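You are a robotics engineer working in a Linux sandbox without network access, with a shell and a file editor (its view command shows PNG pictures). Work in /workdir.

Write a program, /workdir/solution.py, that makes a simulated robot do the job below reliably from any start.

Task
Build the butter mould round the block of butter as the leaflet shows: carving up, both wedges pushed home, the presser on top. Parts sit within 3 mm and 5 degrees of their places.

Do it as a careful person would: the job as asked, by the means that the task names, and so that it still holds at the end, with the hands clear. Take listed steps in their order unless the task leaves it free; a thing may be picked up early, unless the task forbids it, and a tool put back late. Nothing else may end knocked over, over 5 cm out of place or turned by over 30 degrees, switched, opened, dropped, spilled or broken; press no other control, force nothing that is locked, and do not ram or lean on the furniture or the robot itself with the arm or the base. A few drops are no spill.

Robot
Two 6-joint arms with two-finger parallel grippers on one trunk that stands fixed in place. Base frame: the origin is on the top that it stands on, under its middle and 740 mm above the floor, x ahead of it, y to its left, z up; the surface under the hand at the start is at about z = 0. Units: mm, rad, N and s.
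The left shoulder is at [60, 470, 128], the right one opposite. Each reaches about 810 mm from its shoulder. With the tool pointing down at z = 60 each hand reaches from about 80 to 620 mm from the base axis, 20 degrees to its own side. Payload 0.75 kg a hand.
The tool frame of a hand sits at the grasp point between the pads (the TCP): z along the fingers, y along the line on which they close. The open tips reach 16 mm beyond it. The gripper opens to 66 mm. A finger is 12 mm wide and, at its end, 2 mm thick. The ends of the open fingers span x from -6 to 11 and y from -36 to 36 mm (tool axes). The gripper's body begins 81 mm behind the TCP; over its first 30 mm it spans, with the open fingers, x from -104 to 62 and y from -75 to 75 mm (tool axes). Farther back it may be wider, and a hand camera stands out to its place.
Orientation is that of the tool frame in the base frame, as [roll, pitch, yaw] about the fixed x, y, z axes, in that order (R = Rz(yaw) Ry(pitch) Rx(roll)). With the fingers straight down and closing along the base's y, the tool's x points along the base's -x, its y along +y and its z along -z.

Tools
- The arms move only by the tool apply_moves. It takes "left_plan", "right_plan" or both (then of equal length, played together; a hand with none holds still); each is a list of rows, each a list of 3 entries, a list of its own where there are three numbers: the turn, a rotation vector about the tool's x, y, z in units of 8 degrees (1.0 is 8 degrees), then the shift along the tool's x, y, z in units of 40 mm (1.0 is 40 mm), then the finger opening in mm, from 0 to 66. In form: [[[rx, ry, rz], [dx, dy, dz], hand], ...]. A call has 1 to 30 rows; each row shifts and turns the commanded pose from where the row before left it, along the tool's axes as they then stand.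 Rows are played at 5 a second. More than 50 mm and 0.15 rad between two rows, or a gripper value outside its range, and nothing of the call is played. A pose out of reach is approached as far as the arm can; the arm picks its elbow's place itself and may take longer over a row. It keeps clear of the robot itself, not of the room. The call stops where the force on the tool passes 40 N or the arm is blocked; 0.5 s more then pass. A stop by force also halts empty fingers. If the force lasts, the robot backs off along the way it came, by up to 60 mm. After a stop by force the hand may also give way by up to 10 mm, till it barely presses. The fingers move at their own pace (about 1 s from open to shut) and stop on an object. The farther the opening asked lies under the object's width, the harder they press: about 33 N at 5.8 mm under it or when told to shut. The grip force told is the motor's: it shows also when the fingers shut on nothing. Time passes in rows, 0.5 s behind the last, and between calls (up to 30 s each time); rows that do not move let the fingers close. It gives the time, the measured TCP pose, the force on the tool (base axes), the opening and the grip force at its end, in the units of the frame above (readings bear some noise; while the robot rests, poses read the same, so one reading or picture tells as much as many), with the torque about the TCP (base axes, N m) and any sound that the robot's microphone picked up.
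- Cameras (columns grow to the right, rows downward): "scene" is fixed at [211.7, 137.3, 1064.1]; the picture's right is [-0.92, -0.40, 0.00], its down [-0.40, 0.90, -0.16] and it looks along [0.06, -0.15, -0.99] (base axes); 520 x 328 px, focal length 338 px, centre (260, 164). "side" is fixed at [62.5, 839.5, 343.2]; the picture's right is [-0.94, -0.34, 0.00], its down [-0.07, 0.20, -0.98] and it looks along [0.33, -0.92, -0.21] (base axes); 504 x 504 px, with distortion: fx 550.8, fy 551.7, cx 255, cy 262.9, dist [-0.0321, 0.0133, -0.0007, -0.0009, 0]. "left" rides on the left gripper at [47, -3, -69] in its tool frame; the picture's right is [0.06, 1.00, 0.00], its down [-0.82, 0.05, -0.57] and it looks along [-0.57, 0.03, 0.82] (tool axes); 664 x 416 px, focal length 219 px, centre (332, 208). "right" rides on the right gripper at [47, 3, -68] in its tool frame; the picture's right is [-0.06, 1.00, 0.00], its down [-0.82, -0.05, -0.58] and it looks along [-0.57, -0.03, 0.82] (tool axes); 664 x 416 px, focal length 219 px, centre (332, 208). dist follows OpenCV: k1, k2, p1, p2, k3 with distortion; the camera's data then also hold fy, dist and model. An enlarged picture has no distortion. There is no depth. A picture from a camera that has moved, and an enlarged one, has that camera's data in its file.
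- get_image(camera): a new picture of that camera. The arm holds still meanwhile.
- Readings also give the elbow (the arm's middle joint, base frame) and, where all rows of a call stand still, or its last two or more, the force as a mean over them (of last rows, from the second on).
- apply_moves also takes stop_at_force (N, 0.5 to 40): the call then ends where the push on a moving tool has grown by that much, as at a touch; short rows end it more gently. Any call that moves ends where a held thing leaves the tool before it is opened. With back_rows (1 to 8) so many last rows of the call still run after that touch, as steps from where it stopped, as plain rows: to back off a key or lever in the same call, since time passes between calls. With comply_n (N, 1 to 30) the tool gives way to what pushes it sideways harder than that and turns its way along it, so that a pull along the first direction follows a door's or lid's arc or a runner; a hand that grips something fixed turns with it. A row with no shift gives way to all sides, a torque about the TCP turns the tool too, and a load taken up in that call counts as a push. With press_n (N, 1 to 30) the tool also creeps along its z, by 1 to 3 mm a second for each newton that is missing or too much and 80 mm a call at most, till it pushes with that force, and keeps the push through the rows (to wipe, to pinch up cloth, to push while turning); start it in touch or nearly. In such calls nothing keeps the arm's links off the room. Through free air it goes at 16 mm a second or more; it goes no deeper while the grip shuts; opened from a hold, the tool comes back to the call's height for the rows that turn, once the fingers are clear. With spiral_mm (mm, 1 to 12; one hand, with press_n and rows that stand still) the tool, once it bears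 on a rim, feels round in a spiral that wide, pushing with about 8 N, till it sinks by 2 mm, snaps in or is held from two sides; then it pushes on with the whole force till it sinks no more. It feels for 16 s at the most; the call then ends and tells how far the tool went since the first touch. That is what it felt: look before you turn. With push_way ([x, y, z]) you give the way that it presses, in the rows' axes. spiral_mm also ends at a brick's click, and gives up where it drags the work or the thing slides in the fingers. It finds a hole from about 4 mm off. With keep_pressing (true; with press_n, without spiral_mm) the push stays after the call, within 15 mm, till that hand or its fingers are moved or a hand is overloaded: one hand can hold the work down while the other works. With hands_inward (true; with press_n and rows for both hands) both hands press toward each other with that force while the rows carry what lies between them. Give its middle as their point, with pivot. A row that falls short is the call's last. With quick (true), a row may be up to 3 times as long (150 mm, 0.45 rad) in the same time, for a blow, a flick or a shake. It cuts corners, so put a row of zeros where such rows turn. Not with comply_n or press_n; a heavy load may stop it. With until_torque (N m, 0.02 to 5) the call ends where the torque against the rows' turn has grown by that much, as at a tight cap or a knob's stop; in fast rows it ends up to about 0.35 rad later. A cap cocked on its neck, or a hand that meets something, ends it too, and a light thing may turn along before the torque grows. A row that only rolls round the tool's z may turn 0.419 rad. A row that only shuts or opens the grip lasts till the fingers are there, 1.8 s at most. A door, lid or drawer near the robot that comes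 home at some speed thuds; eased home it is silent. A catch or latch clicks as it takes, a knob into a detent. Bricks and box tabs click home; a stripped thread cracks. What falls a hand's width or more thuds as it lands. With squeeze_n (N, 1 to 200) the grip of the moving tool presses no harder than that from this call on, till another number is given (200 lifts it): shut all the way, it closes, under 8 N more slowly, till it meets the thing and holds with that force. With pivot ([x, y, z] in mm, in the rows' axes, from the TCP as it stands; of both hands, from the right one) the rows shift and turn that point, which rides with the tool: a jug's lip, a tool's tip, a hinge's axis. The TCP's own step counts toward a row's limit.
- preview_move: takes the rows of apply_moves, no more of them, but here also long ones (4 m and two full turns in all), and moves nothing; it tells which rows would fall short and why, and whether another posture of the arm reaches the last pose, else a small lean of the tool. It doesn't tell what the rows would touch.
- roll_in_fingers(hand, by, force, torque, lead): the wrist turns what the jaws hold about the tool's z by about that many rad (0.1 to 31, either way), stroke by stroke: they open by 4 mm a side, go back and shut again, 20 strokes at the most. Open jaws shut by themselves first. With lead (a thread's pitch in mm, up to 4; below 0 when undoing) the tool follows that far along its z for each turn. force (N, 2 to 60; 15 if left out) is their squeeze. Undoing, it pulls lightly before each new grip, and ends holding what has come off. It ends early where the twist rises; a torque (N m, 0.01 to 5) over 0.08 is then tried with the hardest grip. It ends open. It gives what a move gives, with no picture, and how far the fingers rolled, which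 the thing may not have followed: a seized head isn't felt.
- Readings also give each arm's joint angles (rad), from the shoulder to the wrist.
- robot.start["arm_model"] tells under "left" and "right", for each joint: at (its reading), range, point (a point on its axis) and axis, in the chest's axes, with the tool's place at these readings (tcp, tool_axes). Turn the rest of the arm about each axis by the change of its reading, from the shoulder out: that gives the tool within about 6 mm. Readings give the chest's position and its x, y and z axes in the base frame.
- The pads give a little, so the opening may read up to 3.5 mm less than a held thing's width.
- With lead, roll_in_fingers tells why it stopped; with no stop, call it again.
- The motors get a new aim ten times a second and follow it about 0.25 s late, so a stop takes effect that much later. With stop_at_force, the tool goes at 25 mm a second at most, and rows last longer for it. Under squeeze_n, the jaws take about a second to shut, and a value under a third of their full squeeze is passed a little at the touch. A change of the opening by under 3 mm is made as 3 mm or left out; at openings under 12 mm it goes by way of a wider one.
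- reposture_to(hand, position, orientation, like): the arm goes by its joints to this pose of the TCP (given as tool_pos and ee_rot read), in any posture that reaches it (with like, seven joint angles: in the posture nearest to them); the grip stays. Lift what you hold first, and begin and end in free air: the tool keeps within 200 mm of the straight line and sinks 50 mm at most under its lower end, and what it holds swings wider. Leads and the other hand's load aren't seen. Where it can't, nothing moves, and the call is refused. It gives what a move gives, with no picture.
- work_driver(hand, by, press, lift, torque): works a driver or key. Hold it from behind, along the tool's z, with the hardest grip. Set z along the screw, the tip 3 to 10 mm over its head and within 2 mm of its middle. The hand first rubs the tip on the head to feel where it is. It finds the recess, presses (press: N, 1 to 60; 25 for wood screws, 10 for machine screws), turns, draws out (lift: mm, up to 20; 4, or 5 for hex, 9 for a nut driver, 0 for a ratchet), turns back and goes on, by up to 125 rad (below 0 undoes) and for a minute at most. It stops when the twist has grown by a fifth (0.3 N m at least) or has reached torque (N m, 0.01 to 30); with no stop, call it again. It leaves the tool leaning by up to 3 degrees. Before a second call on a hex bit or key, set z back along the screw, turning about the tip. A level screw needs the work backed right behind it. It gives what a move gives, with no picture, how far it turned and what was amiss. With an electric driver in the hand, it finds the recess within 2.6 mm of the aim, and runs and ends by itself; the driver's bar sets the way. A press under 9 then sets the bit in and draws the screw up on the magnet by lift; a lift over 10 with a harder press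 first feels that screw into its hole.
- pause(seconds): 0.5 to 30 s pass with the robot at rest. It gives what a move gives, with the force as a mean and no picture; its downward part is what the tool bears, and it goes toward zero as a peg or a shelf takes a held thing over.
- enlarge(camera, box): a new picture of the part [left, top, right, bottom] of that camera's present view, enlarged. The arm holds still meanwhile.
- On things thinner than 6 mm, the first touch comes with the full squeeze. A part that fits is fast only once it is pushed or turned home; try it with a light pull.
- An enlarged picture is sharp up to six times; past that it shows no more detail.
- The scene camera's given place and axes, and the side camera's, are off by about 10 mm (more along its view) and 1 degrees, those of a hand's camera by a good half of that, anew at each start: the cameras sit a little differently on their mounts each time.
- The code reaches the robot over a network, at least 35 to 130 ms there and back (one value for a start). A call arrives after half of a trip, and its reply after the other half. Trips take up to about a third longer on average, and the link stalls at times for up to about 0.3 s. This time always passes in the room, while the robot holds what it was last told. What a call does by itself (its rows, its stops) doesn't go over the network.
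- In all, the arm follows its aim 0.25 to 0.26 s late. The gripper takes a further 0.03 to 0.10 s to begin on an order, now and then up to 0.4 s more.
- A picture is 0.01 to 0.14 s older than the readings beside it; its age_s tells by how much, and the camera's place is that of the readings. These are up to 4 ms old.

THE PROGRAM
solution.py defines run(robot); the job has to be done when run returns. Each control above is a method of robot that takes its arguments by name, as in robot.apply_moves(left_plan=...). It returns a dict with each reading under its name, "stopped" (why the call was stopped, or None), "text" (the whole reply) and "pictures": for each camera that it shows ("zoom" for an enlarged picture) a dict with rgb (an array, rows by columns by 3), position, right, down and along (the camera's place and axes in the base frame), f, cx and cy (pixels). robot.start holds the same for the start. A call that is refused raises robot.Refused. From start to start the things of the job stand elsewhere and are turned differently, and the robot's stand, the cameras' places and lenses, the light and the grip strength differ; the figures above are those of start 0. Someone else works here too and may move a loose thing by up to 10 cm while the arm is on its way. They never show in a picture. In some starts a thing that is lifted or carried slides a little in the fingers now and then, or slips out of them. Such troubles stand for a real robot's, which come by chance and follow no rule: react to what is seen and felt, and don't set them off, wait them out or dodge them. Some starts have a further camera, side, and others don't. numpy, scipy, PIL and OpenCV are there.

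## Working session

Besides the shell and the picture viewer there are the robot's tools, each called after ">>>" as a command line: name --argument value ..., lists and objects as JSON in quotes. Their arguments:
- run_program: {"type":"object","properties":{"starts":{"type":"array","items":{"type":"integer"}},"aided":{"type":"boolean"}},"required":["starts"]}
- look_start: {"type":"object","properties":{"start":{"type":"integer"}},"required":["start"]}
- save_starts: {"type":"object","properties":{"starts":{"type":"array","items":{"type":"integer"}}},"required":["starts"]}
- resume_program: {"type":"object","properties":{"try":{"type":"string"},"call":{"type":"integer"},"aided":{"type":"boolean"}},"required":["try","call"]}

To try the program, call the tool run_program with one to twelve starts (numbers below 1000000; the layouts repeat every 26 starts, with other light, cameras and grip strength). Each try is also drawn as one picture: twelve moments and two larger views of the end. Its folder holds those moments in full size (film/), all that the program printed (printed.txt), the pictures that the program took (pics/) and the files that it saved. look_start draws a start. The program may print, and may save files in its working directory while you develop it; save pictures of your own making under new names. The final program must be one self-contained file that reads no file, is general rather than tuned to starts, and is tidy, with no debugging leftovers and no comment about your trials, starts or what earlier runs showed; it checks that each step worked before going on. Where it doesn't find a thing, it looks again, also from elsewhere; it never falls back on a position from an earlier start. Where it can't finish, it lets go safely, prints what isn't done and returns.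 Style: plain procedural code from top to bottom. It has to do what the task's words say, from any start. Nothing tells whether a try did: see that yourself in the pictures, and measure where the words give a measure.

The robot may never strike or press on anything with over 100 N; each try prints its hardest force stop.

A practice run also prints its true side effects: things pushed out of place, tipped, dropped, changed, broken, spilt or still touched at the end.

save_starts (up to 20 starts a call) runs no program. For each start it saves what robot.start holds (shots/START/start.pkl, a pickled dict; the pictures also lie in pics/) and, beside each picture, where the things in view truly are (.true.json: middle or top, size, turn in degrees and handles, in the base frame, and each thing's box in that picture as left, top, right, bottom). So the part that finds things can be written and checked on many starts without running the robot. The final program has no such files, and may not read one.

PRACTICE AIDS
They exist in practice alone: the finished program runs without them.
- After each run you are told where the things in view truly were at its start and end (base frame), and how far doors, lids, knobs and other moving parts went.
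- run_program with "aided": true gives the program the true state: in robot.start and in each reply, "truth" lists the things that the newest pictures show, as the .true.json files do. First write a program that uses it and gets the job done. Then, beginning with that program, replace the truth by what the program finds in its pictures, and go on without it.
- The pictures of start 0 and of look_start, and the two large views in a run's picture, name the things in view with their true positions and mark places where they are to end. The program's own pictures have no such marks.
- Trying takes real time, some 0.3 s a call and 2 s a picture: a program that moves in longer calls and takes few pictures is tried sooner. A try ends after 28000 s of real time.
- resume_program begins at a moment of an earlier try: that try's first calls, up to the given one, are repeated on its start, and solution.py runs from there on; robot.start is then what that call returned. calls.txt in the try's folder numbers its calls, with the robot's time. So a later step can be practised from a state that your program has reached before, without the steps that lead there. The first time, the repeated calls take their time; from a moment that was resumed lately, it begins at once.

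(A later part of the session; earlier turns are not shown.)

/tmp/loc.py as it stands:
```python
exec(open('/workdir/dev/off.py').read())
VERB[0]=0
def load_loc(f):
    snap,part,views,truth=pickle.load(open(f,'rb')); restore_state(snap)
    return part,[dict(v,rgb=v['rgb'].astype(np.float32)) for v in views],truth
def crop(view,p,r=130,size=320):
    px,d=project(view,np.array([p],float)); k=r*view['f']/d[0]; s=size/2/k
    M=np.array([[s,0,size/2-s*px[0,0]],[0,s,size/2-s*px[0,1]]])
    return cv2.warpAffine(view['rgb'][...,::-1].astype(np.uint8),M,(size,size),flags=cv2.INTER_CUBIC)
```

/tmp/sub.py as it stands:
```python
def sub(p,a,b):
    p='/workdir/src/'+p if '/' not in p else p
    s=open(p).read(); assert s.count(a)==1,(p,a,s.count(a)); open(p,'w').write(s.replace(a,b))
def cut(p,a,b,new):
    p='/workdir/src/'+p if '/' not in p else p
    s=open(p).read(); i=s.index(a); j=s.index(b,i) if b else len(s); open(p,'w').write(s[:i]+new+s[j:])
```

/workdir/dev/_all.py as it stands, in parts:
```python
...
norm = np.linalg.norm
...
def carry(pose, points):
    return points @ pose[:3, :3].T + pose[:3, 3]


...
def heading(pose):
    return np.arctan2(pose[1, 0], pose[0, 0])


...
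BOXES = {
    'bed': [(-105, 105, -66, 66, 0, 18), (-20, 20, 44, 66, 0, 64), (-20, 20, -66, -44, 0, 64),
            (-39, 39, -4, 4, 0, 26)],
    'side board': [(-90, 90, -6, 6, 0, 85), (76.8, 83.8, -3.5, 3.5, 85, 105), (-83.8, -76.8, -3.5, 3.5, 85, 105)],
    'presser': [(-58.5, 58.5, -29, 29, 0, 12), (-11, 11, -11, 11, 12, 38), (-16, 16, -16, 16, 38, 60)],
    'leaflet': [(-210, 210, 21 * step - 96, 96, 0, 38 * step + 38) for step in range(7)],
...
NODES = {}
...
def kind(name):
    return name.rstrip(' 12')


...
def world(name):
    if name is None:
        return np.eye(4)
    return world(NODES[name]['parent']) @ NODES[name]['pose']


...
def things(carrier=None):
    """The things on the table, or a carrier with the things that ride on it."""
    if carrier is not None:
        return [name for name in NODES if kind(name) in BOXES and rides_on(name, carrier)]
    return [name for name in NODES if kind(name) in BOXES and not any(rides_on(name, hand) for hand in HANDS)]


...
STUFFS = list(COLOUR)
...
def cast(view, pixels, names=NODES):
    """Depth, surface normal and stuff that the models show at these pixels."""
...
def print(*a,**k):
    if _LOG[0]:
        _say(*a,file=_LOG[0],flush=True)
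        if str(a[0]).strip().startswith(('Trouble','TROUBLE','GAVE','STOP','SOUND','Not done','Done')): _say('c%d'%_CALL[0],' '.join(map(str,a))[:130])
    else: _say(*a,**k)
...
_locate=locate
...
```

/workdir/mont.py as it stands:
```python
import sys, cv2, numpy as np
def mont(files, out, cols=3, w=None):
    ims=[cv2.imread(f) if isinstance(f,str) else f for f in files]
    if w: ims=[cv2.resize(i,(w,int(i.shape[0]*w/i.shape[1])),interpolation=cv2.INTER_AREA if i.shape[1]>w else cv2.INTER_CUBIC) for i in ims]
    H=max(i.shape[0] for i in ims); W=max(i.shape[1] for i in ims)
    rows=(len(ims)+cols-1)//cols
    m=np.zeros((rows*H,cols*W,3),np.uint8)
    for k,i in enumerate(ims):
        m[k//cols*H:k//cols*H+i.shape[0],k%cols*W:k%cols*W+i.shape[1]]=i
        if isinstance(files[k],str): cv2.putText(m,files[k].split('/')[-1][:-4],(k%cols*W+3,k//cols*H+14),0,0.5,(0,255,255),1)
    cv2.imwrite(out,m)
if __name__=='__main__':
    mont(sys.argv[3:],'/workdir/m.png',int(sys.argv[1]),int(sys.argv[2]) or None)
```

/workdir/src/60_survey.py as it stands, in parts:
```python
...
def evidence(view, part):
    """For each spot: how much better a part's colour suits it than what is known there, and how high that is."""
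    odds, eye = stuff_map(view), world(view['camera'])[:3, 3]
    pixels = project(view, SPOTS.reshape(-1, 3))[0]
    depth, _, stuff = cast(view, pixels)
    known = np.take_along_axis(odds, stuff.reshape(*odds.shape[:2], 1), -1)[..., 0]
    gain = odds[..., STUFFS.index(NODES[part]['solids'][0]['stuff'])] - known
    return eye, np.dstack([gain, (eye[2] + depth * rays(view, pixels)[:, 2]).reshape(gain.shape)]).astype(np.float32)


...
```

View /workdir/m.png

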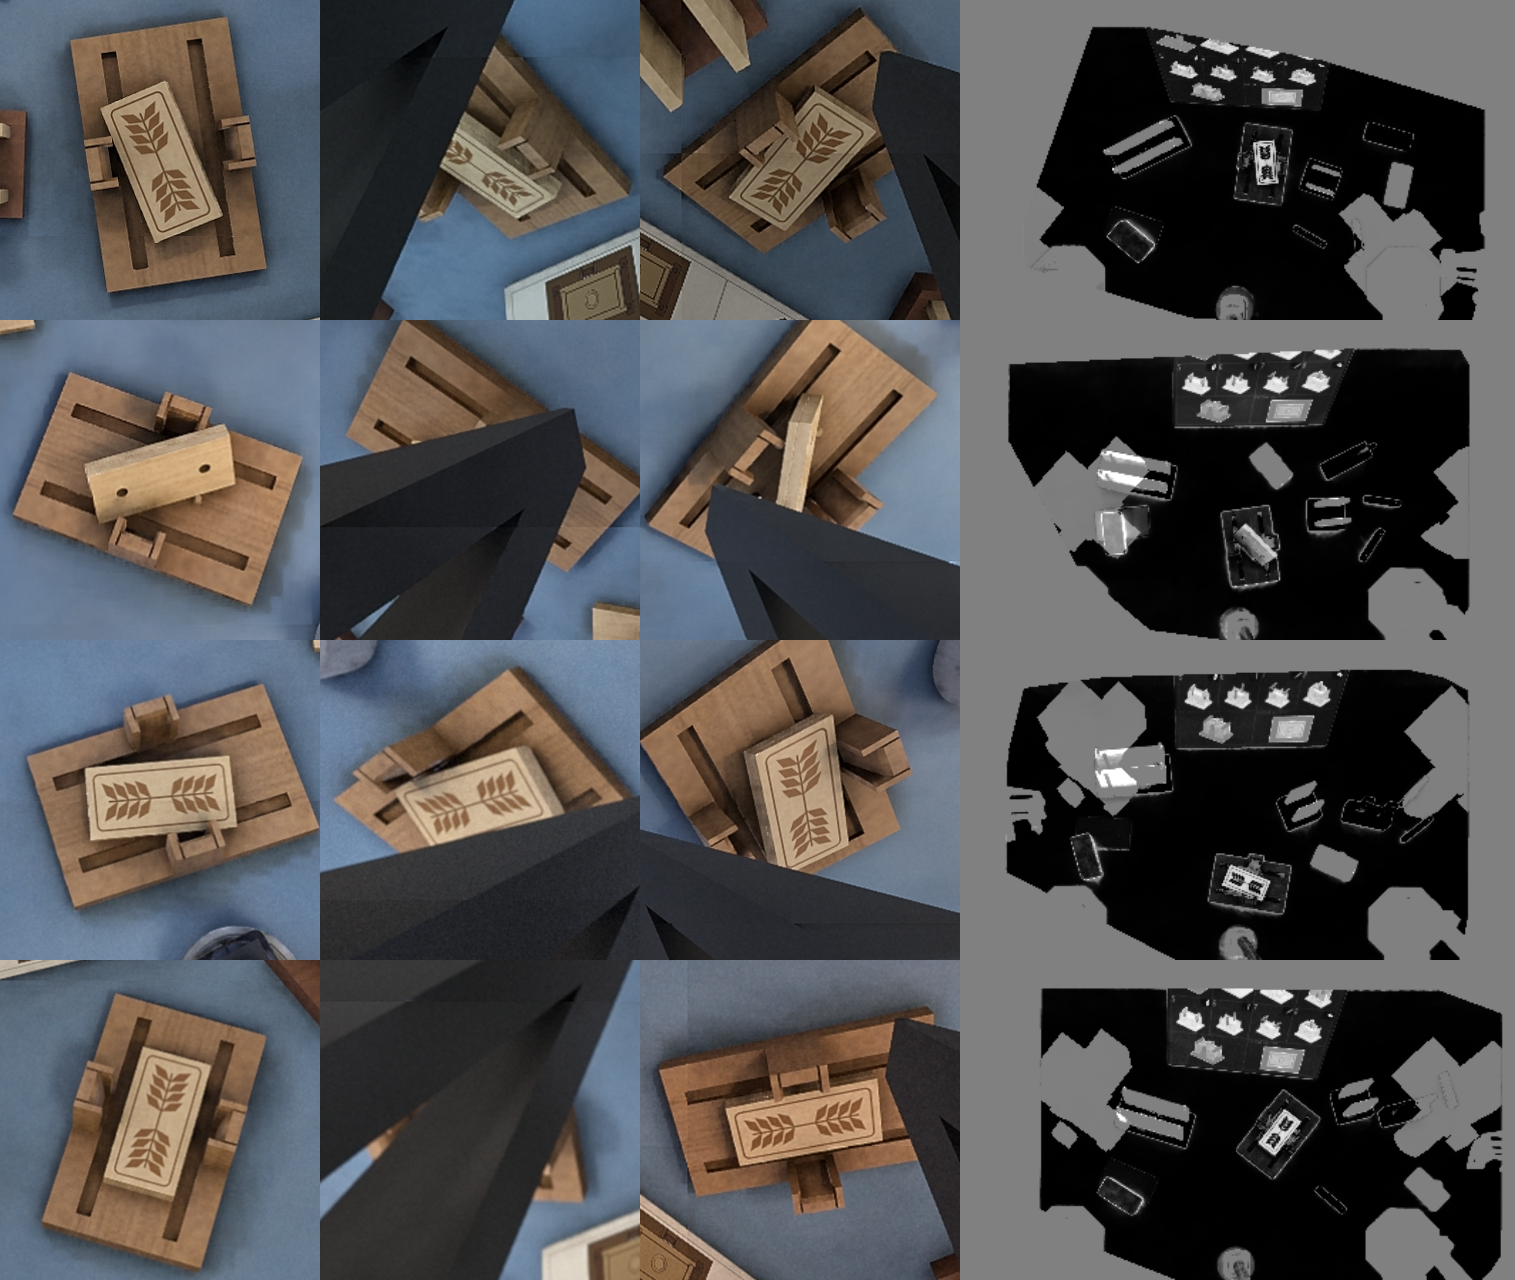

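```bash
cd /workdir; python3 - <<'E'
exec(open('/tmp/sub.py').read())
sub('60_survey.py','''    depth, _, stuff = cast(view, pixels)
    known = np.take_along_axis(odds, stuff.reshape(*odds.shape[:2], 1), -1)[..., 0]
    gain = odds[..., STUFFS.index(NODES[part]['solids'][0]['stuff'])] - known
''','''    depth, _, stuff = cast(view, pixels, things())
    stuff = stuff.reshape(*odds.shape[:2], 1)
    gain = odds[..., STUFFS.index(NODES[part]['solids'][0]['stuff'])] - np.take_along_axis(odds, stuff, -1)[..., 0]
    gain[stuff[..., 0] == STUFFS.index('paper')] = -0.5
    if part == 'plate':
        gain = cv2.morphologyEx(gain, cv2.MORPH_CLOSE, np.ones((7, 7)))
''')
E
./mkall.sh; cat > /tmp/t2.py <<'E'
exec(open('/tmp/loc.py').read())
from multiprocessing import Pool
def one(f):
    part,views,truth=load_loc(f)
    if not truth: return None
    t=time.time(); r=_locate(part,views); T=world(part); c=carry(T,np.array([0,0,max(b[5] for b in BOXES[kind(part)])/2]))
    tr=min(truth,key=lambda t:norm(c-t['centre'])); d=c-tr['centre']; tilt=np.degrees(np.arccos(T[2,2]))
    dy=(np.degrees(heading(T))-tr['yaw']-90*(kind(part) in('end board','tie bar'))+90)%180-90
    tt=tr['tilt']
    if kind(part) in('butter','tie bar'): tt=min(tt,180-tt); tilt=min(tilt,180-tilt)
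    bad=not r or norm(d[:2])>16 or abs(d[2])>4 or abs(tilt-tt)>7 or (abs(dy)>6 and (tt<45 or kind(part) not in('end board','tie bar')))
    return '%s %-32s %-13s %s d%s tilt %.0f/%.0f dyaw %.0f %.0fs'%('BAD' if bad else 'ok ',f[14:],part,r,d,tilt,tr['tilt'],dy,time.time()-t)
cv2.setNumThreads(1)
fs=sorted(f for a in sys.argv[1:] for f in glob.glob('/workdir/runs/%s/locate*.pkl'%a))
res=[r for r in Pool(4).map(one,fs,1) if r]
print('\n'.join(r for r in res if r.startswith('BAD'))); print(len(res),'cases')
E
nproc; cd /tmp; OMP_NUM_THREADS=1 OPENBLAS_NUM_THREADS=1 timeout 570 python3 t2.py '030*' '025*'; grep -A8 "PLAN c73" /workdir/runs/030_start110/log.txt | cut -c1-200
```

```text
2
BAD 025_start52/locate310.pkl        presser       False d[ -397.   159. -2000.] tilt 0/139 dyaw 23 12s
BAD 025_start52/locate326.pkl        presser       False d[ -397.   159. -2000.] tilt 0/139 dyaw 23 12s
BAD 025_start52/locate371.pkl        wedge 1       True d[-0.1  3.2  5.4] tilt 88/87 dyaw -6 6s
BAD 025_start58/locate072.pkl        side board 1  True d[ 1.  -5.1 -2.5] tilt 85/78 dyaw 1 8s
BAD 025_start58/locate153.pkl        wedge 1       True d[ 3.3 -4.6 -0. ] tilt 90/90 dyaw -53 7s
BAD 025_start61/locate462.pkl        wedge 2       False d[ -398.    130.  -2000.5] tilt 0/1 dyaw 2 7s
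BAD 030_start106/locate215.pkl       side board 2  True d[ -5.8   1.4 -11.3] tilt 58/40 dyaw -1 8s
BAD 030_start106/locate230.pkl       side board 2  False d[ -371.   -234.  -2008.5] tilt 0/9 dyaw 3 9s
BAD 030_start106/locate245.pkl       side board 2  False d[ -371.   -234.  -2008.5] tilt 0/9 dyaw 3 10s
BAD 030_start106/locate260.pkl       side board 2  True d[  8.4   2.  -28.2] tilt 112/40 dyaw -1 9s
BAD 030_start106/locate277.pkl       side board 2  False d[ -371.   -234.  -2008.5] tilt 0/9 dyaw 3 10s
BAD 030_start106/locate292.pkl       side board 2  True d[  9.8   3.5 -18.2] tilt 123/40 dyaw 1 10s
BAD 030_start106/locate325.pkl       side board 2  True d[  8.5   2.4 -25.2] tilt 116/40 dyaw -0 10s
BAD 030_start106/locate373.pkl       side board 2  True d[  8.3  24.  -47.7] tilt 86/36 dyaw 2 11s
BAD 030_start106/locate388.pkl       side board 2  False d[ -350.   -239.  -2008.5] tilt 0/9 dyaw 0 10s
BAD 030_start106/locate403.pkl       side board 2  False d[ -350.   -239.  -2008.5] tilt 0/9 dyaw 0 11s
BAD 030_start106/locate418.pkl       side board 2  False d[ -350.   -239.  -2008.5] tilt 0/9 dyaw 0 9s
BAD 030_start106/locate435.pkl       side board 2  True d[  6.6  14.3 -42. ] tilt 101/36 dyaw 1 9s
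BAD 030_start106/locate476.pkl       side board 2  True d[  8.6  22.5 -48.3] tilt 85/36 dyaw 2 10s
BAD 030_start106/locate491.pkl       side board 2  True d[  8.   24.9 -50.5] tilt 93/36 dyaw 2 11s
BAD 030_start106/locate506.pkl       side board 2  False d[ -350.   -239.  -2008.5] tilt 0/9 dyaw 0 11s
BAD 030_start106/locate555.pkl       side board 2  True d[-2.6 -0.4 -4.5] tilt 48/36 dyaw 1 11s
BAD 030_start107/locate144.pkl       plate         True d[ 2.4  1.5 -0.4] tilt 26/10 dyaw 0 9s
BAD 030_start108/locate074.pkl       plate         True d[  5.3 -10.4 -28.5] tilt 2/122 dyaw 0 9s
BAD 030_start110/locate186.pkl       plate         True d[ 0.2 -0.4 -4.1] tilt 3/17 dyaw -0 8s
79 cases
PLAN c73 plate left 1.9 at[-42.  -0.   8.] z[-0. -0. -1.] x[ 1.  0. -0.] 8s
  look003 c77  0.84 v0.84 l[-1.2 -0.5 -4.5|-0.1 0.3 0.1] go 0.9+0 2.7-3 0.8-5
  look004 c79  0.84 v0.84 go 0.3-1
  look005 c81  0.87 v0.87 go 0.6+0
  STOP 83 stopped in row 1 (left hand): the held thing left the tool; the commanded pose is now the measured one | t: 125.8 left_tool_pos: [175.7, 22.7, 39.8] left_ee_rot: [2.873, 0.033, -1.91] left_w
Trouble: the left hand did not get hold of the plate
SEARCH scene camera 1 missing [] ('bed', '[177.1 -45.6 0.0|-0.0 -0.0 -101.1]')
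LOCATE c112 plate True [ 582.9 -113.    34.8] yaw 87 tilt 115 z -1..70 19s TRUTH [193.0, -31.0, 30.0] 78.0 17 [15.0, 46.0]
PLAN c112 none for {'plate'} 1s
```

```bash
cd /workdir; sed -n 79,88p runs/030_start110/calls.txt; grep -v "^  look\|misfit" runs/030_start106/log.txt | sed -n '14,60p' | cut -c1-200; python3 mont.py 3 480 runs/030_start110/d003.jpg runs/030_start110/d005.jpg $(ls runs/030_start110/film/* | sed -n 6p)
```

```text
79 121.8 s enlarge
80 123.1 s apply_moves
81 123.2 s enlarge
82 124.4 s apply_moves
83 125.8 s apply_moves
84 127.1 s apply_moves
85 128.7 s apply_moves
86 131.4 s apply_moves
87 137.7 s apply_moves
88 137.8 s get_image
  SHORT 120 left  row 5 (row 5: joint 5 at its end (1 is at the shoulder); short by 6.0 mm and 0.017 rad)
LOCATE c145 butter True [231.8 408.2  26.1] yaw -131 tilt 2 z 2..51 21s TRUTH [228.0, 408.0, 28.0] 49.0 0 [6.0, 50.0]
PLAN c145 butter left 0.4 at[-0.  0. 33.] z[ 0.2 -0.  -1. ] x[ 1.  -0.   0.2] 24s
PLAN c174 side board 2 left 1.5 at[-22.  -0.  72.] z[ 0.3 -0.  -0.9] x[0.9 0.  0.3] 5s
  ARMED side board 2 3.4
Trouble: the side board slipped out of the left hand
LOSTAT side board 2 [397.6 8.0 135.2|0.2 1.6 -90.1] from [435.3 231.7 8.0|0.0 -0.0 -92.6]
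  SHORT 190 left  row 2 (row 2: the arm is stretched; short by 28.0 mm and 0.017 rad)
SEARCH scene camera 2 missing ['long rack', 'slab']
SEARCH left camera 2 missing ['long rack'] ('slab', '[270.7 354.3 -0.0|-0.0 0.0 -81.7]')
SEARCH right camera 1 missing ['long rack']
LOCATE c215 side board 2 False [    0.      0.  -1947.5] yaw -90 tilt 0 z -2000..-1895 9s TRUTH [371.0, 234.0, 61.0] -93.0 9 [8.0, 113.0] TRUTH [398.0, 198.0, 66.0] -94.0 40 [19.0, 112.0]
SEARCH left camera 1 missing [] ('long rack', '[409.1 233.5 0.0|-0.0 0.0 -92.6]')
LOCATE c230 side board 2 False [    0.      0.  -1947.5] yaw -90 tilt 0 z -2000..-1895 8s TRUTH [371.0, 234.0, 61.0] -93.0 9 [8.0, 113.0] TRUTH [398.0, 198.0, 66.0] -94.0 40 [19.0, 112.0]
LOCATE c245 side board 2 False [    0.      0.  -1947.5] yaw -90 tilt 0 z -2000..-1895 14s TRUTH [371.0, 234.0, 61.0] -93.0 9 [8.0, 113.0] TRUTH [398.0, 198.0, 66.0] -94.0 40 [19.0, 112.0]
LOCATE c260 side board 2 False [    0.      0.  -1947.5] yaw -90 tilt 0 z -2000..-1895 10s TRUTH [371.0, 234.0, 61.0] -93.0 9 [8.0, 113.0] TRUTH [398.0, 198.0, 66.0] -94.0 40 [19.0, 112.0]
LOCATE c277 side board 2 False [    0.      0.  -1947.5] yaw -90 tilt 0 z -2000..-1895 8s TRUTH [371.0, 234.0, 61.0] -93.0 9 [8.0, 113.0] TRUTH [398.0, 198.0, 66.0] -94.0 40 [19.0, 112.0]
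LOCATE c292 side board 2 True [407.3 202.   49. ] yaw 88 tilt 123 z 14..86 9s TRUTH [371.0, 234.0, 61.0] -93.0 9 [8.0, 113.0] TRUTH [398.0, 198.0, 66.0] -94.0 40 [19.0, 112.0]
PLAN c298 none for {'side board 2'} 0s
PLAN c298 none for ['side board 1', 'side board 2'] 2s
Trouble: neither hand can bring the side board to its place
LOCATE c325 side board 2 True [406.6 201.4  40.7] yaw 86 tilt 116 z 11..73 9s TRUTH [371.0, 234.0, 61.0] -93.0 9 [8.0, 113.0] TRUTH [398.0, 198.0, 66.0] -94.0 40 [19.0, 112.0]
PLAN c331 none for {'side board 2'} 0s
PLAN c331 side board 1 left 1.6 at[-22.   0.  72.] z[ 0.3 -0.  -0.9] x[0.9 0.  0.3] 1s
Trouble: the left hand cannot get to the side board
SEARCH scene camera 1 missing ['long rack']
SEARCH left camera 1 missing ['long rack']
SEARCH right camera 1 missing ['long rack']
LOCATE c373 side board 2 False [    0.      0.  -1947.5] yaw -90 tilt 0 z -2000..-1895 10s TRUTH [350.0, 239.0, 61.0] -90.0 9 [8.0, 113.0] TRUTH [378.0, 201.0, 66.0] -92.0 36 [16.0, 117.0]
SEARCH left camera 1 missing ['long rack']
SEARCH right camera 1 missing ['long rack']
LOCATE c388 side board 2 False [    0.      0.  -1947.5] yaw -90 tilt 0 z -2000..-1895 10s TRUTH [350.0, 239.0, 61.0] -90.0 9 [8.0, 113.0] TRUTH [378.0, 201.0, 66.0] -92.0 36 [16.0, 117.0]
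SEARCH left camera 1 missing ['long rack']
SEARCH right camera 1 missing ['long rack']
LOCATE c403 side board 2 False [    0.      0.  -1947.5] yaw -90 tilt 0 z -2000..-1895 10s TRUTH [350.0, 239.0, 61.0] -90.0 9 [8.0, 113.0] TRUTH [378.0, 201.0, 66.0] -92.0 36 [16.0, 117.0]
SEARCH left camera 1 missing ['long rack']
SEARCH right camera 1 missing ['long rack']
LOCATE c418 side board 2 False [    0.      0.  -1947.5] yaw -90 tilt 0 z -2000..-1895 9s TRUTH [350.0, 239.0, 61.0] -90.0 9 [8.0, 113.0] TRUTH [378.0, 201.0, 66.0] -92.0 36 [16.0, 117.0]
SEARCH left camera 1 missing ['long rack']
SEARCH right camera 1 missing ['long rack']
LOCATE c435 side board 2 True [384.5 213.2  18.2] yaw 90 tilt 86 z 8..27 11s TRUTH [350.0, 239.0, 61.0] -90.0 9 [8.0, 113.0] TRUTH [378.0, 201.0, 66.0] -92.0 36 [16.0, 117.0]
SEARCH left camera 1 missing ['long rack']
SEARCH right camera 1 missing ['long rack']
Trouble: cannot find the long rack
SEARCH scene camera 1 missing ['long rack']
SEARCH left camera 1 missing ['long rack']
SEARCH right camera 1 missing ['long rack']
```

View /workdir/m.png

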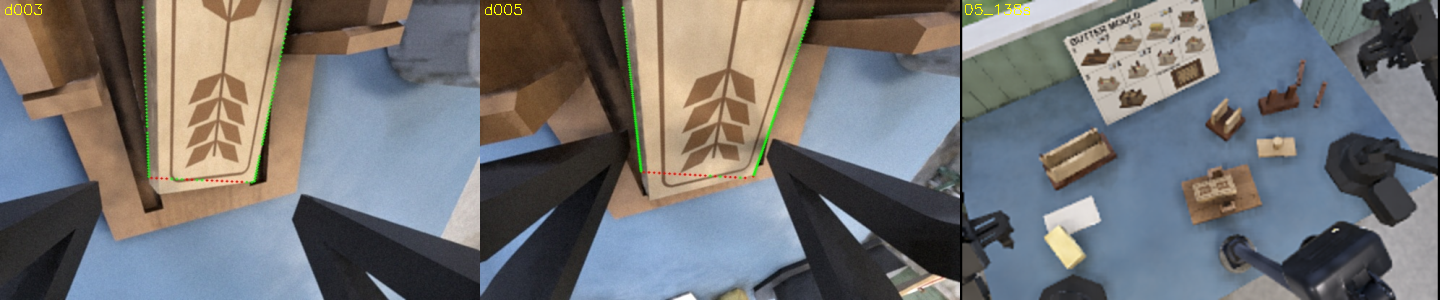

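```bash
cd /workdir; wc -l src/*; cat build.sh; ls runs | tail -5
```

```text
  120 src/10_base.py
  185 src/20_shapes.py
  208 src/30_vision.py
  338 src/40_motion.py
  185 src/50_look.py
  316 src/60_survey.py
  284 src/70_plan.py
  322 src/80_work.py
 1958 total
#!/bin/bash
# usage: build.sh [extra files appended]
cd /workdir; cat src/*.py "$@" > solution.py; python3 -m py_compile solution.py && wc -l solution.py
030_start107
030_start108
030_start109
030_start110
030_start111
```

```bash
cd /workdir; cat src/10_base* src/20_shapes*
```

```text
"""Build the butter mould round the block of butter, in the leaflet's order.

Every thing is a small solid model. The cameras fit these models to the edges in their
pictures, which tells where things lie and where the hands truly are. One hand carries
a part, the other one watches, and the last millimetres are found by touch.
Units are mm and rad; a pose is a 4 x 4 matrix.
"""
import itertools

import cv2
import numpy as np
from scipy.linalg import block_diag
from scipy.spatial.transform import Rotation

inv = np.linalg.inv
norm = np.linalg.norm
RANDOM = np.random.default_rng(0)


# ---------------------------------------------------------------- poses

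def frame(axes, origin=(0, 0, 0)):
    pose = np.eye(4)
    pose[:3, :3] = axes
    pose[:3, 3] = origin
    return pose


def shift(x=0, y=0, z=0):
    return np.array([[1, 0, 0, x], [0, 1, 0, y], [0, 0, 1, z], [0, 0, 0, 1.0]])


def rot_x(angle):
    c, s = np.cos(angle), np.sin(angle)
    return np.array([[1, 0, 0, 0], [0, c, -s, 0], [0, s, c, 0], [0, 0, 0, 1]])


def rot_y(angle):
    c, s = np.cos(angle), np.sin(angle)
    return np.array([[c, 0, s, 0], [0, 1, 0, 0], [-s, 0, c, 0], [0, 0, 0, 1]])


def rot_z(angle):
    c, s = np.cos(angle), np.sin(angle)
    return np.array([[c, -s, 0, 0], [s, c, 0, 0], [0, 0, 1, 0], [0, 0, 0, 1]])


HALF_TURN = rot_z(np.pi)


def from_steps(steps):
    """The pose that a shift and a rotation vector (six numbers) lead to."""
    return frame(Rotation.from_rotvec(steps[3:]).as_matrix(), steps[:3])


def to_steps(pose):
    return np.r_[pose[:3, 3], Rotation.from_matrix(pose[:3, :3]).as_rotvec()]


def carry(pose, points):
    return points @ pose[:3, :3].T + pose[:3, 3]


def apart(a, b):
    """Distance and angle between two poses."""
    steps = to_steps(inv(a) @ b)
    return norm(steps[:3]), norm(steps[3:])


def between(a, b, mm, rad):
    """Evenly spaced poses from a (left out) to b."""
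    steps = to_steps(inv(a) @ b)
    count = int(max(norm(steps[:3]) / mm, norm(steps[3:]) / rad)) + 1
    return [a @ from_steps(steps * k / count) for k in range(1, count + 1)]


def heading(pose):
    return np.arctan2(pose[1, 0], pose[0, 0])


# ---------------------------------------------------------------- the arms' geometry

HANDS = ('left', 'right')
OTHER = {'left': 'right', 'right': 'left'}
SENSE = {'left': -1, 'right': 1}
SHOULDER = {'left': np.array([60, 470, 128.0]), 'right': np.array([60, -470, 128.0])}
UPPER_ARM, FOREARM, WRIST_TO_TOOL = np.array([60, 0, 300.0]), 300, 200
JOINT_LOW = np.array([-1.9, -1.7, 0.3, -2.6, 0.3, -3.02])
JOINT_HIGH = np.array([1.9, 1.18, 2.9, 2.6, 2.15, 3.02])


def arm_links(hand, q):
    """Elbow, wrist and tool pose for the six joint angles q."""
    sense = SENSE[hand]
    upper = rot_z(sense * q[0]) @ rot_y(q[1])
    lower = upper @ rot_y(q[2])
    elbow = SHOULDER[hand] + upper[:3, :3] @ UPPER_ARM
    wrist = elbow + FOREARM * lower[:3, 2]
    tool = lower @ rot_z(sense * q[3]) @ rot_y(q[4]) @ rot_z(sense * q[5])
    tool[:3, 3] = wrist + WRIST_TO_TOOL * tool[:3, 2]
    return elbow, wrist, tool


def tool_at(hand, q):
    return arm_links(hand, q)[2]


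def joints_for(hand, tool):
    """Joint angles for a tool pose, elbow up; None where it is out of reach."""
    sense, upper = SENSE[hand], norm(UPPER_ARM)
    x, y, z = tool[:3, 3] - WRIST_TO_TOOL * tool[:3, 2] - SHOULDER[hand]
    cos = (x * x + y * y + z * z - upper ** 2 - FOREARM ** 2) / (2 * upper * FOREARM)
    if abs(cos) > 1:
        return None
    bend, crook = np.arccos(cos), np.arctan2(UPPER_ARM[0], UPPER_ARM[2])
    lean = np.arctan2(np.hypot(x, y), z) - np.arctan2(FOREARM * np.sin(bend), upper + FOREARM * cos)
    swing = np.arctan2(y, x)
    m = (rot_z(swing) @ rot_y(lean + bend)).T @ tool
    return np.array([sense * swing, lean - crook, bend + crook, sense * np.arctan2(m[1, 2], m[0, 2]),
                     np.arccos(np.clip(m[2, 2], -1, 1)), sense * np.arctan2(m[2, 1], -m[2, 0])])


# ---------------------------------------------------------------- models of the things

COLOUR = {'table': (110, 128, 148), 'oak': (145, 112, 84), 'beech': (190, 164, 130), 'walnut': (88, 63, 52),
          'pin': (130, 100, 72), 'butter': (240, 223, 164), 'paper': (198, 184, 168), 'white': (214, 208, 203),
          'black': (45, 45, 45), 'hole': (33, 22, 18)}


def oblong(x0, x1, y0, y1, z):
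    return np.array([[x0, y0, z], [x1, y0, z], [x1, y1, z], [x0, y1, z]], float)


def loft(low, high, stuff):
    """The convex solid between two outlines: its faces, edges and enclosing ball."""
    corners = np.r_[low, high]
    middle = corners.mean(0)
    low_next, high_next = np.roll(low, -1, 0), np.roll(high, -1, 0)
    lids = [np.cross(ring[1] - ring[0], ring[2] - ring[1]) for ring in (low, high)]
    normals = np.r_[np.cross(high_next - low, high - low_next), lids]
    on_face = np.r_[low, low[:1], high[:1]]
    normals *= (np.sign(np.sum(normals * (on_face - middle), 1)) / norm(normals, axis=1))[:, None]
    edges = np.stack([np.r_[low, high, low], np.r_[low_next, high_next, high]], 1)
    return dict(normals=normals, offsets=np.sum(normals * on_face, 1), edges=edges, middle=middle,
                radius=norm(corners - middle, axis=1).max(), stuff=stuff)


def block(x0, x1, y0, y1, z0, z1, stuff):
    return loft(oblong(x0, x1, y0, y1, z0), oblong(x0, x1, y0, y1, z1), stuff)


def bevelled_foot(x, y):
    return loft(oblong(2.3 - x, x - 2.3, 2.3 - y, y - 2.3, 0), oblong(-x, x, -y, y, 4.5), 'beech')


def turned(x, outline, stuff, sides=12):
    """A round piece standing at x, from a list of (radius, height)."""
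    angle = np.arange(sides) * 2 * np.pi / sides
    rings = [np.c_[x + r * np.cos(angle), r * np.sin(angle), np.full(sides, z)] for r, z in outline]
    return [loft(low, high, stuff) for low, high in zip(rings, rings[1:])]


def rounded(x, y, height, radius, stuff):
    """A block with all its edges rounded off."""
    arc = np.radians([15, 45, 75])
    out, up = np.array([np.cos(arc), np.sin(arc)]) / np.cos(arc[0])
    rings = []
    for wide, z in zip(np.r_[out[::-1], out], np.r_[radius * (1 - up[::-1]), height - radius * (1 - up)]):
        ring = np.c_[x + radius * (wide * out - 1), y + radius * (wide * up - 1), np.full(3, z)]
        ring = np.r_[ring, ring[::-1] * (-1, 1, 1)]
        rings.append(np.r_[ring, ring * (-1, -1, 1)])
    return [loft(low, high, stuff) for low, high in zip(rings, rings[1:])]


def butter(width):
    """The butter, which is narrower while it is gripped."""
    return rounded(56, width / 2, 44, 4.2, 'butter')


def rack(x, y, height, slot):
    """A block with two dark slots in its top."""
    return [block(-x, x, -y, y, 0, height, 'walnut')] + mirrored([block(*slot, 8, height + 0.02, 'hole')], -1, -1)


def mirrored(solids, x, y):
    """The solids together with their image under x -> x * sign, y -> y * sign."""
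    signs = np.array([x, y, 1.0])
    return solids + [dict(solid, **{key: solid[key] * signs for key in ('normals', 'edges', 'middle')})
                     for solid in solids]


BED_QUARTER = [block(90.35, 105, 29.7, 42.3, 0, 18, 'oak'), block(13, 20, 44, 66, 18, 60, 'oak'),
               loft(oblong(13, 20, 44, 66, 60), oblong(15, 20, 44, 66, 64), 'oak')]
BED_HALF = mirrored(BED_QUARTER, -1, 1) + turned(35, [(4, 18), (4, 24), (2.75, 26)], 'beech') + [
    block(-105, 105, 42.3, 66, 0, 18, 'oak'), block(-90.35, 90.35, 29.7, 42.3, 0, 12, 'oak'),
    loft(oblong(-13, 13, 48, 66, 18), oblong(-13, 13, 53, 66, 60), 'oak'),
    loft(oblong(-13, 13, 53, 66, 60), oblong(-13, 13, 56, 66, 64), 'oak')]
SIDE_END = [block(70.4, 90, -6, 6, 4.5, 85, 'beech'), block(59.6, 70.4, -1, 6, 4.5, 85, 'beech')] + turned(
    80.3, [(3.5, 85), (3.5, 103), (2.25, 105)], 'pin')
WEDGE_OUTLINES = [oblong(-x, x, -y, y, z)
                  for x, y, z in ((10, 3, 0), (12, 3.23, 4), (12, 6.5, 60), (12, 6.5, 95), (10, 4.5, 97))]

# Each model has its origin in the middle of its foot, x along its length and z up.
SOLIDS = {
    'bed': [block(-105, 105, -29.7, 29.7, 0, 18, 'oak')] + mirrored(BED_HALF, -1, -1),
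    'plate': [block(-59, 59, -29, 29, 0, 15, 'beech')],
    'butter': butter(53),
    'side board': [block(-59.6, 59.6, -6, 6, 4.5, 85, 'beech'), bevelled_foot(90, 6)] + mirrored(SIDE_END, -1, 1),
    'end board': [block(-34.5, 34.5, -5, 5, 4.5, 79, 'beech'), bevelled_foot(34.5, 5)],
    'wedge': [loft(low, high, 'walnut') for low, high in zip(WEDGE_OUTLINES, WEDGE_OUTLINES[1:])],
    'tie bar': [block(-50, 50, -8, 8, 0, 15, 'walnut')]
    + mirrored(turned(36, [(4.3, 14), (4.3, 15.02)], 'hole'), -1, 1),
    'presser': [block(-58.5, 58.5, -29, 29, 0, 12, 'beech')]
    + turned(0, [(11, 12), (11, 38), (16.2, 41), (16.2, 55), (11.2, 60)], 'beech', 16),
    'leaflet': [loft(oblong(-210, 210, -96.7, -96.6, 5.5), oblong(-210, 210, 56, 56.1, 264), 'paper')],
    'slab': [block(-75, 75, -42, 42, 0, 6, 'white')],
    'long rack': rack(103.5, 45, 24, (-90.8, 90.8, 19.3, 32.7)),
    'short rack': rack(47.5, 44, 24, (-35.3, 35.3, 20.3, 31.7)),
    'wedge rack': rack(62, 23, 36, (18.2, 43.8, -5.2, 5.2)),
}

# Plain boxes round each thing, to keep clear of.
BOXES = {
    'bed': [(-105, 105, -66, 66, 0, 18), (-20, 20, 44, 66, 0, 64), (-20, 20, -66, -44, 0, 64),
            (-39, 39, -4, 4, 0, 26)],
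    'side board': [(-90, 90, -6, 6, 0, 85), (76.8, 83.8, -3.5, 3.5, 85, 105), (-83.8, -76.8, -3.5, 3.5, 85, 105)],
    'presser': [(-58.5, 58.5, -29, 29, 0, 12), (-11, 11, -11, 11, 12, 38), (-16, 16, -16, 16, 38, 60)],
    'leaflet': [(-210, 210, 21 * step - 96, 96, 0, 38 * step + 38) for step in range(7)],
}
for key, solids in SOLIDS.items():
    corners = np.concatenate([solid['edges'][:, 0] for solid in solids])
    BOXES.setdefault(key, [tuple(np.c_[corners.min(0), corners.max(0)].ravel())])

# A hand, in the tool's axes. A finger is a row of outlines, measured from its own jaw.
PAD = shift(3.5, 0, 13)
FINGER_OUTLINES = [oblong(-1.5, 8.4, -0.15, 1.45, 16), oblong(-16.55, 16.55, 4.06, 19.6, -25),
                   oblong(-27, 27, 7, 30, -58), oblong(-22, 22, 7, 30, -81)]
FINGER = [loft(FINGER_OUTLINES[1], FINGER_OUTLINES[0], 'black'),
          dict(loft(FINGER_OUTLINES[2], FINGER_OUTLINES[1], 'black'), edges=np.zeros((0, 2, 3)))]
GRIPPER_BOXES = [(-30, 25, -75, 75, -112, -81), (38, 64, -14, 14, -108, -76), (-45, 30, -32, 32, -230, -112),
                 (-108, -45, -26, 26, -162, -105)]
GRIPPER = [block(*box, 'black') for box in GRIPPER_BOXES]


# ---------------------------------------------------------------- the picture of the world

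# Each node is a thing, a hand or a camera, with its pose in its parent (None: the robot's base).
NODES = {}
NOWHERE = shift(z=-2000) @ rot_z(-np.pi / 2)


def kind(name):
    return name.rstrip(' 12')


def put(name, parent, pose, solids=None):
    if solids is None:
        solids = SOLIDS.get(kind(name), ())
    NODES[name] = dict(parent=parent, pose=pose, home=pose, origin=NOWHERE, solids=solids)


def world(name):
    if name is None:
        return np.eye(4)
    return world(NODES[name]['parent']) @ NODES[name]['pose']


def attach(name, parent, pose=None):
    """Let a node ride with another one, from where it is or from the given place in the world."""
    NODES[name].update(pose=inv(world(parent)) @ (world(name) if pose is None else pose), parent=parent)


def move_node(name, pose):
    attach(name, NODES[name]['parent'], pose)


def set_poses(poses):
    for name, pose in poses.items():
        NODES[name]['pose'] = pose


def rides_on(name, carrier):
    while name is not None and name != carrier:
        name = NODES[name]['parent']
    return name is not None


def things(carrier=None):
    """The things on the table, or a carrier with the things that ride on it."""
    if carrier is not None:
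        return [name for name in NODES if kind(name) in BOXES and rides_on(name, carrier)]
    return [name for name in NODES if kind(name) in BOXES and not any(rides_on(name, hand) for hand in HANDS)]


def corners_of(names):
    return np.concatenate([carry(world(name), np.array(list(itertools.product(box[:2], box[2:4], box[4:]))))
                           for name in names for box in BOXES[kind(name)]])


def middle_of(name):
    return corners_of([name])[:8].mean(0)


def foot_of(name):
    return oblong(*BOXES[kind(name)][0][:4], 0)
```

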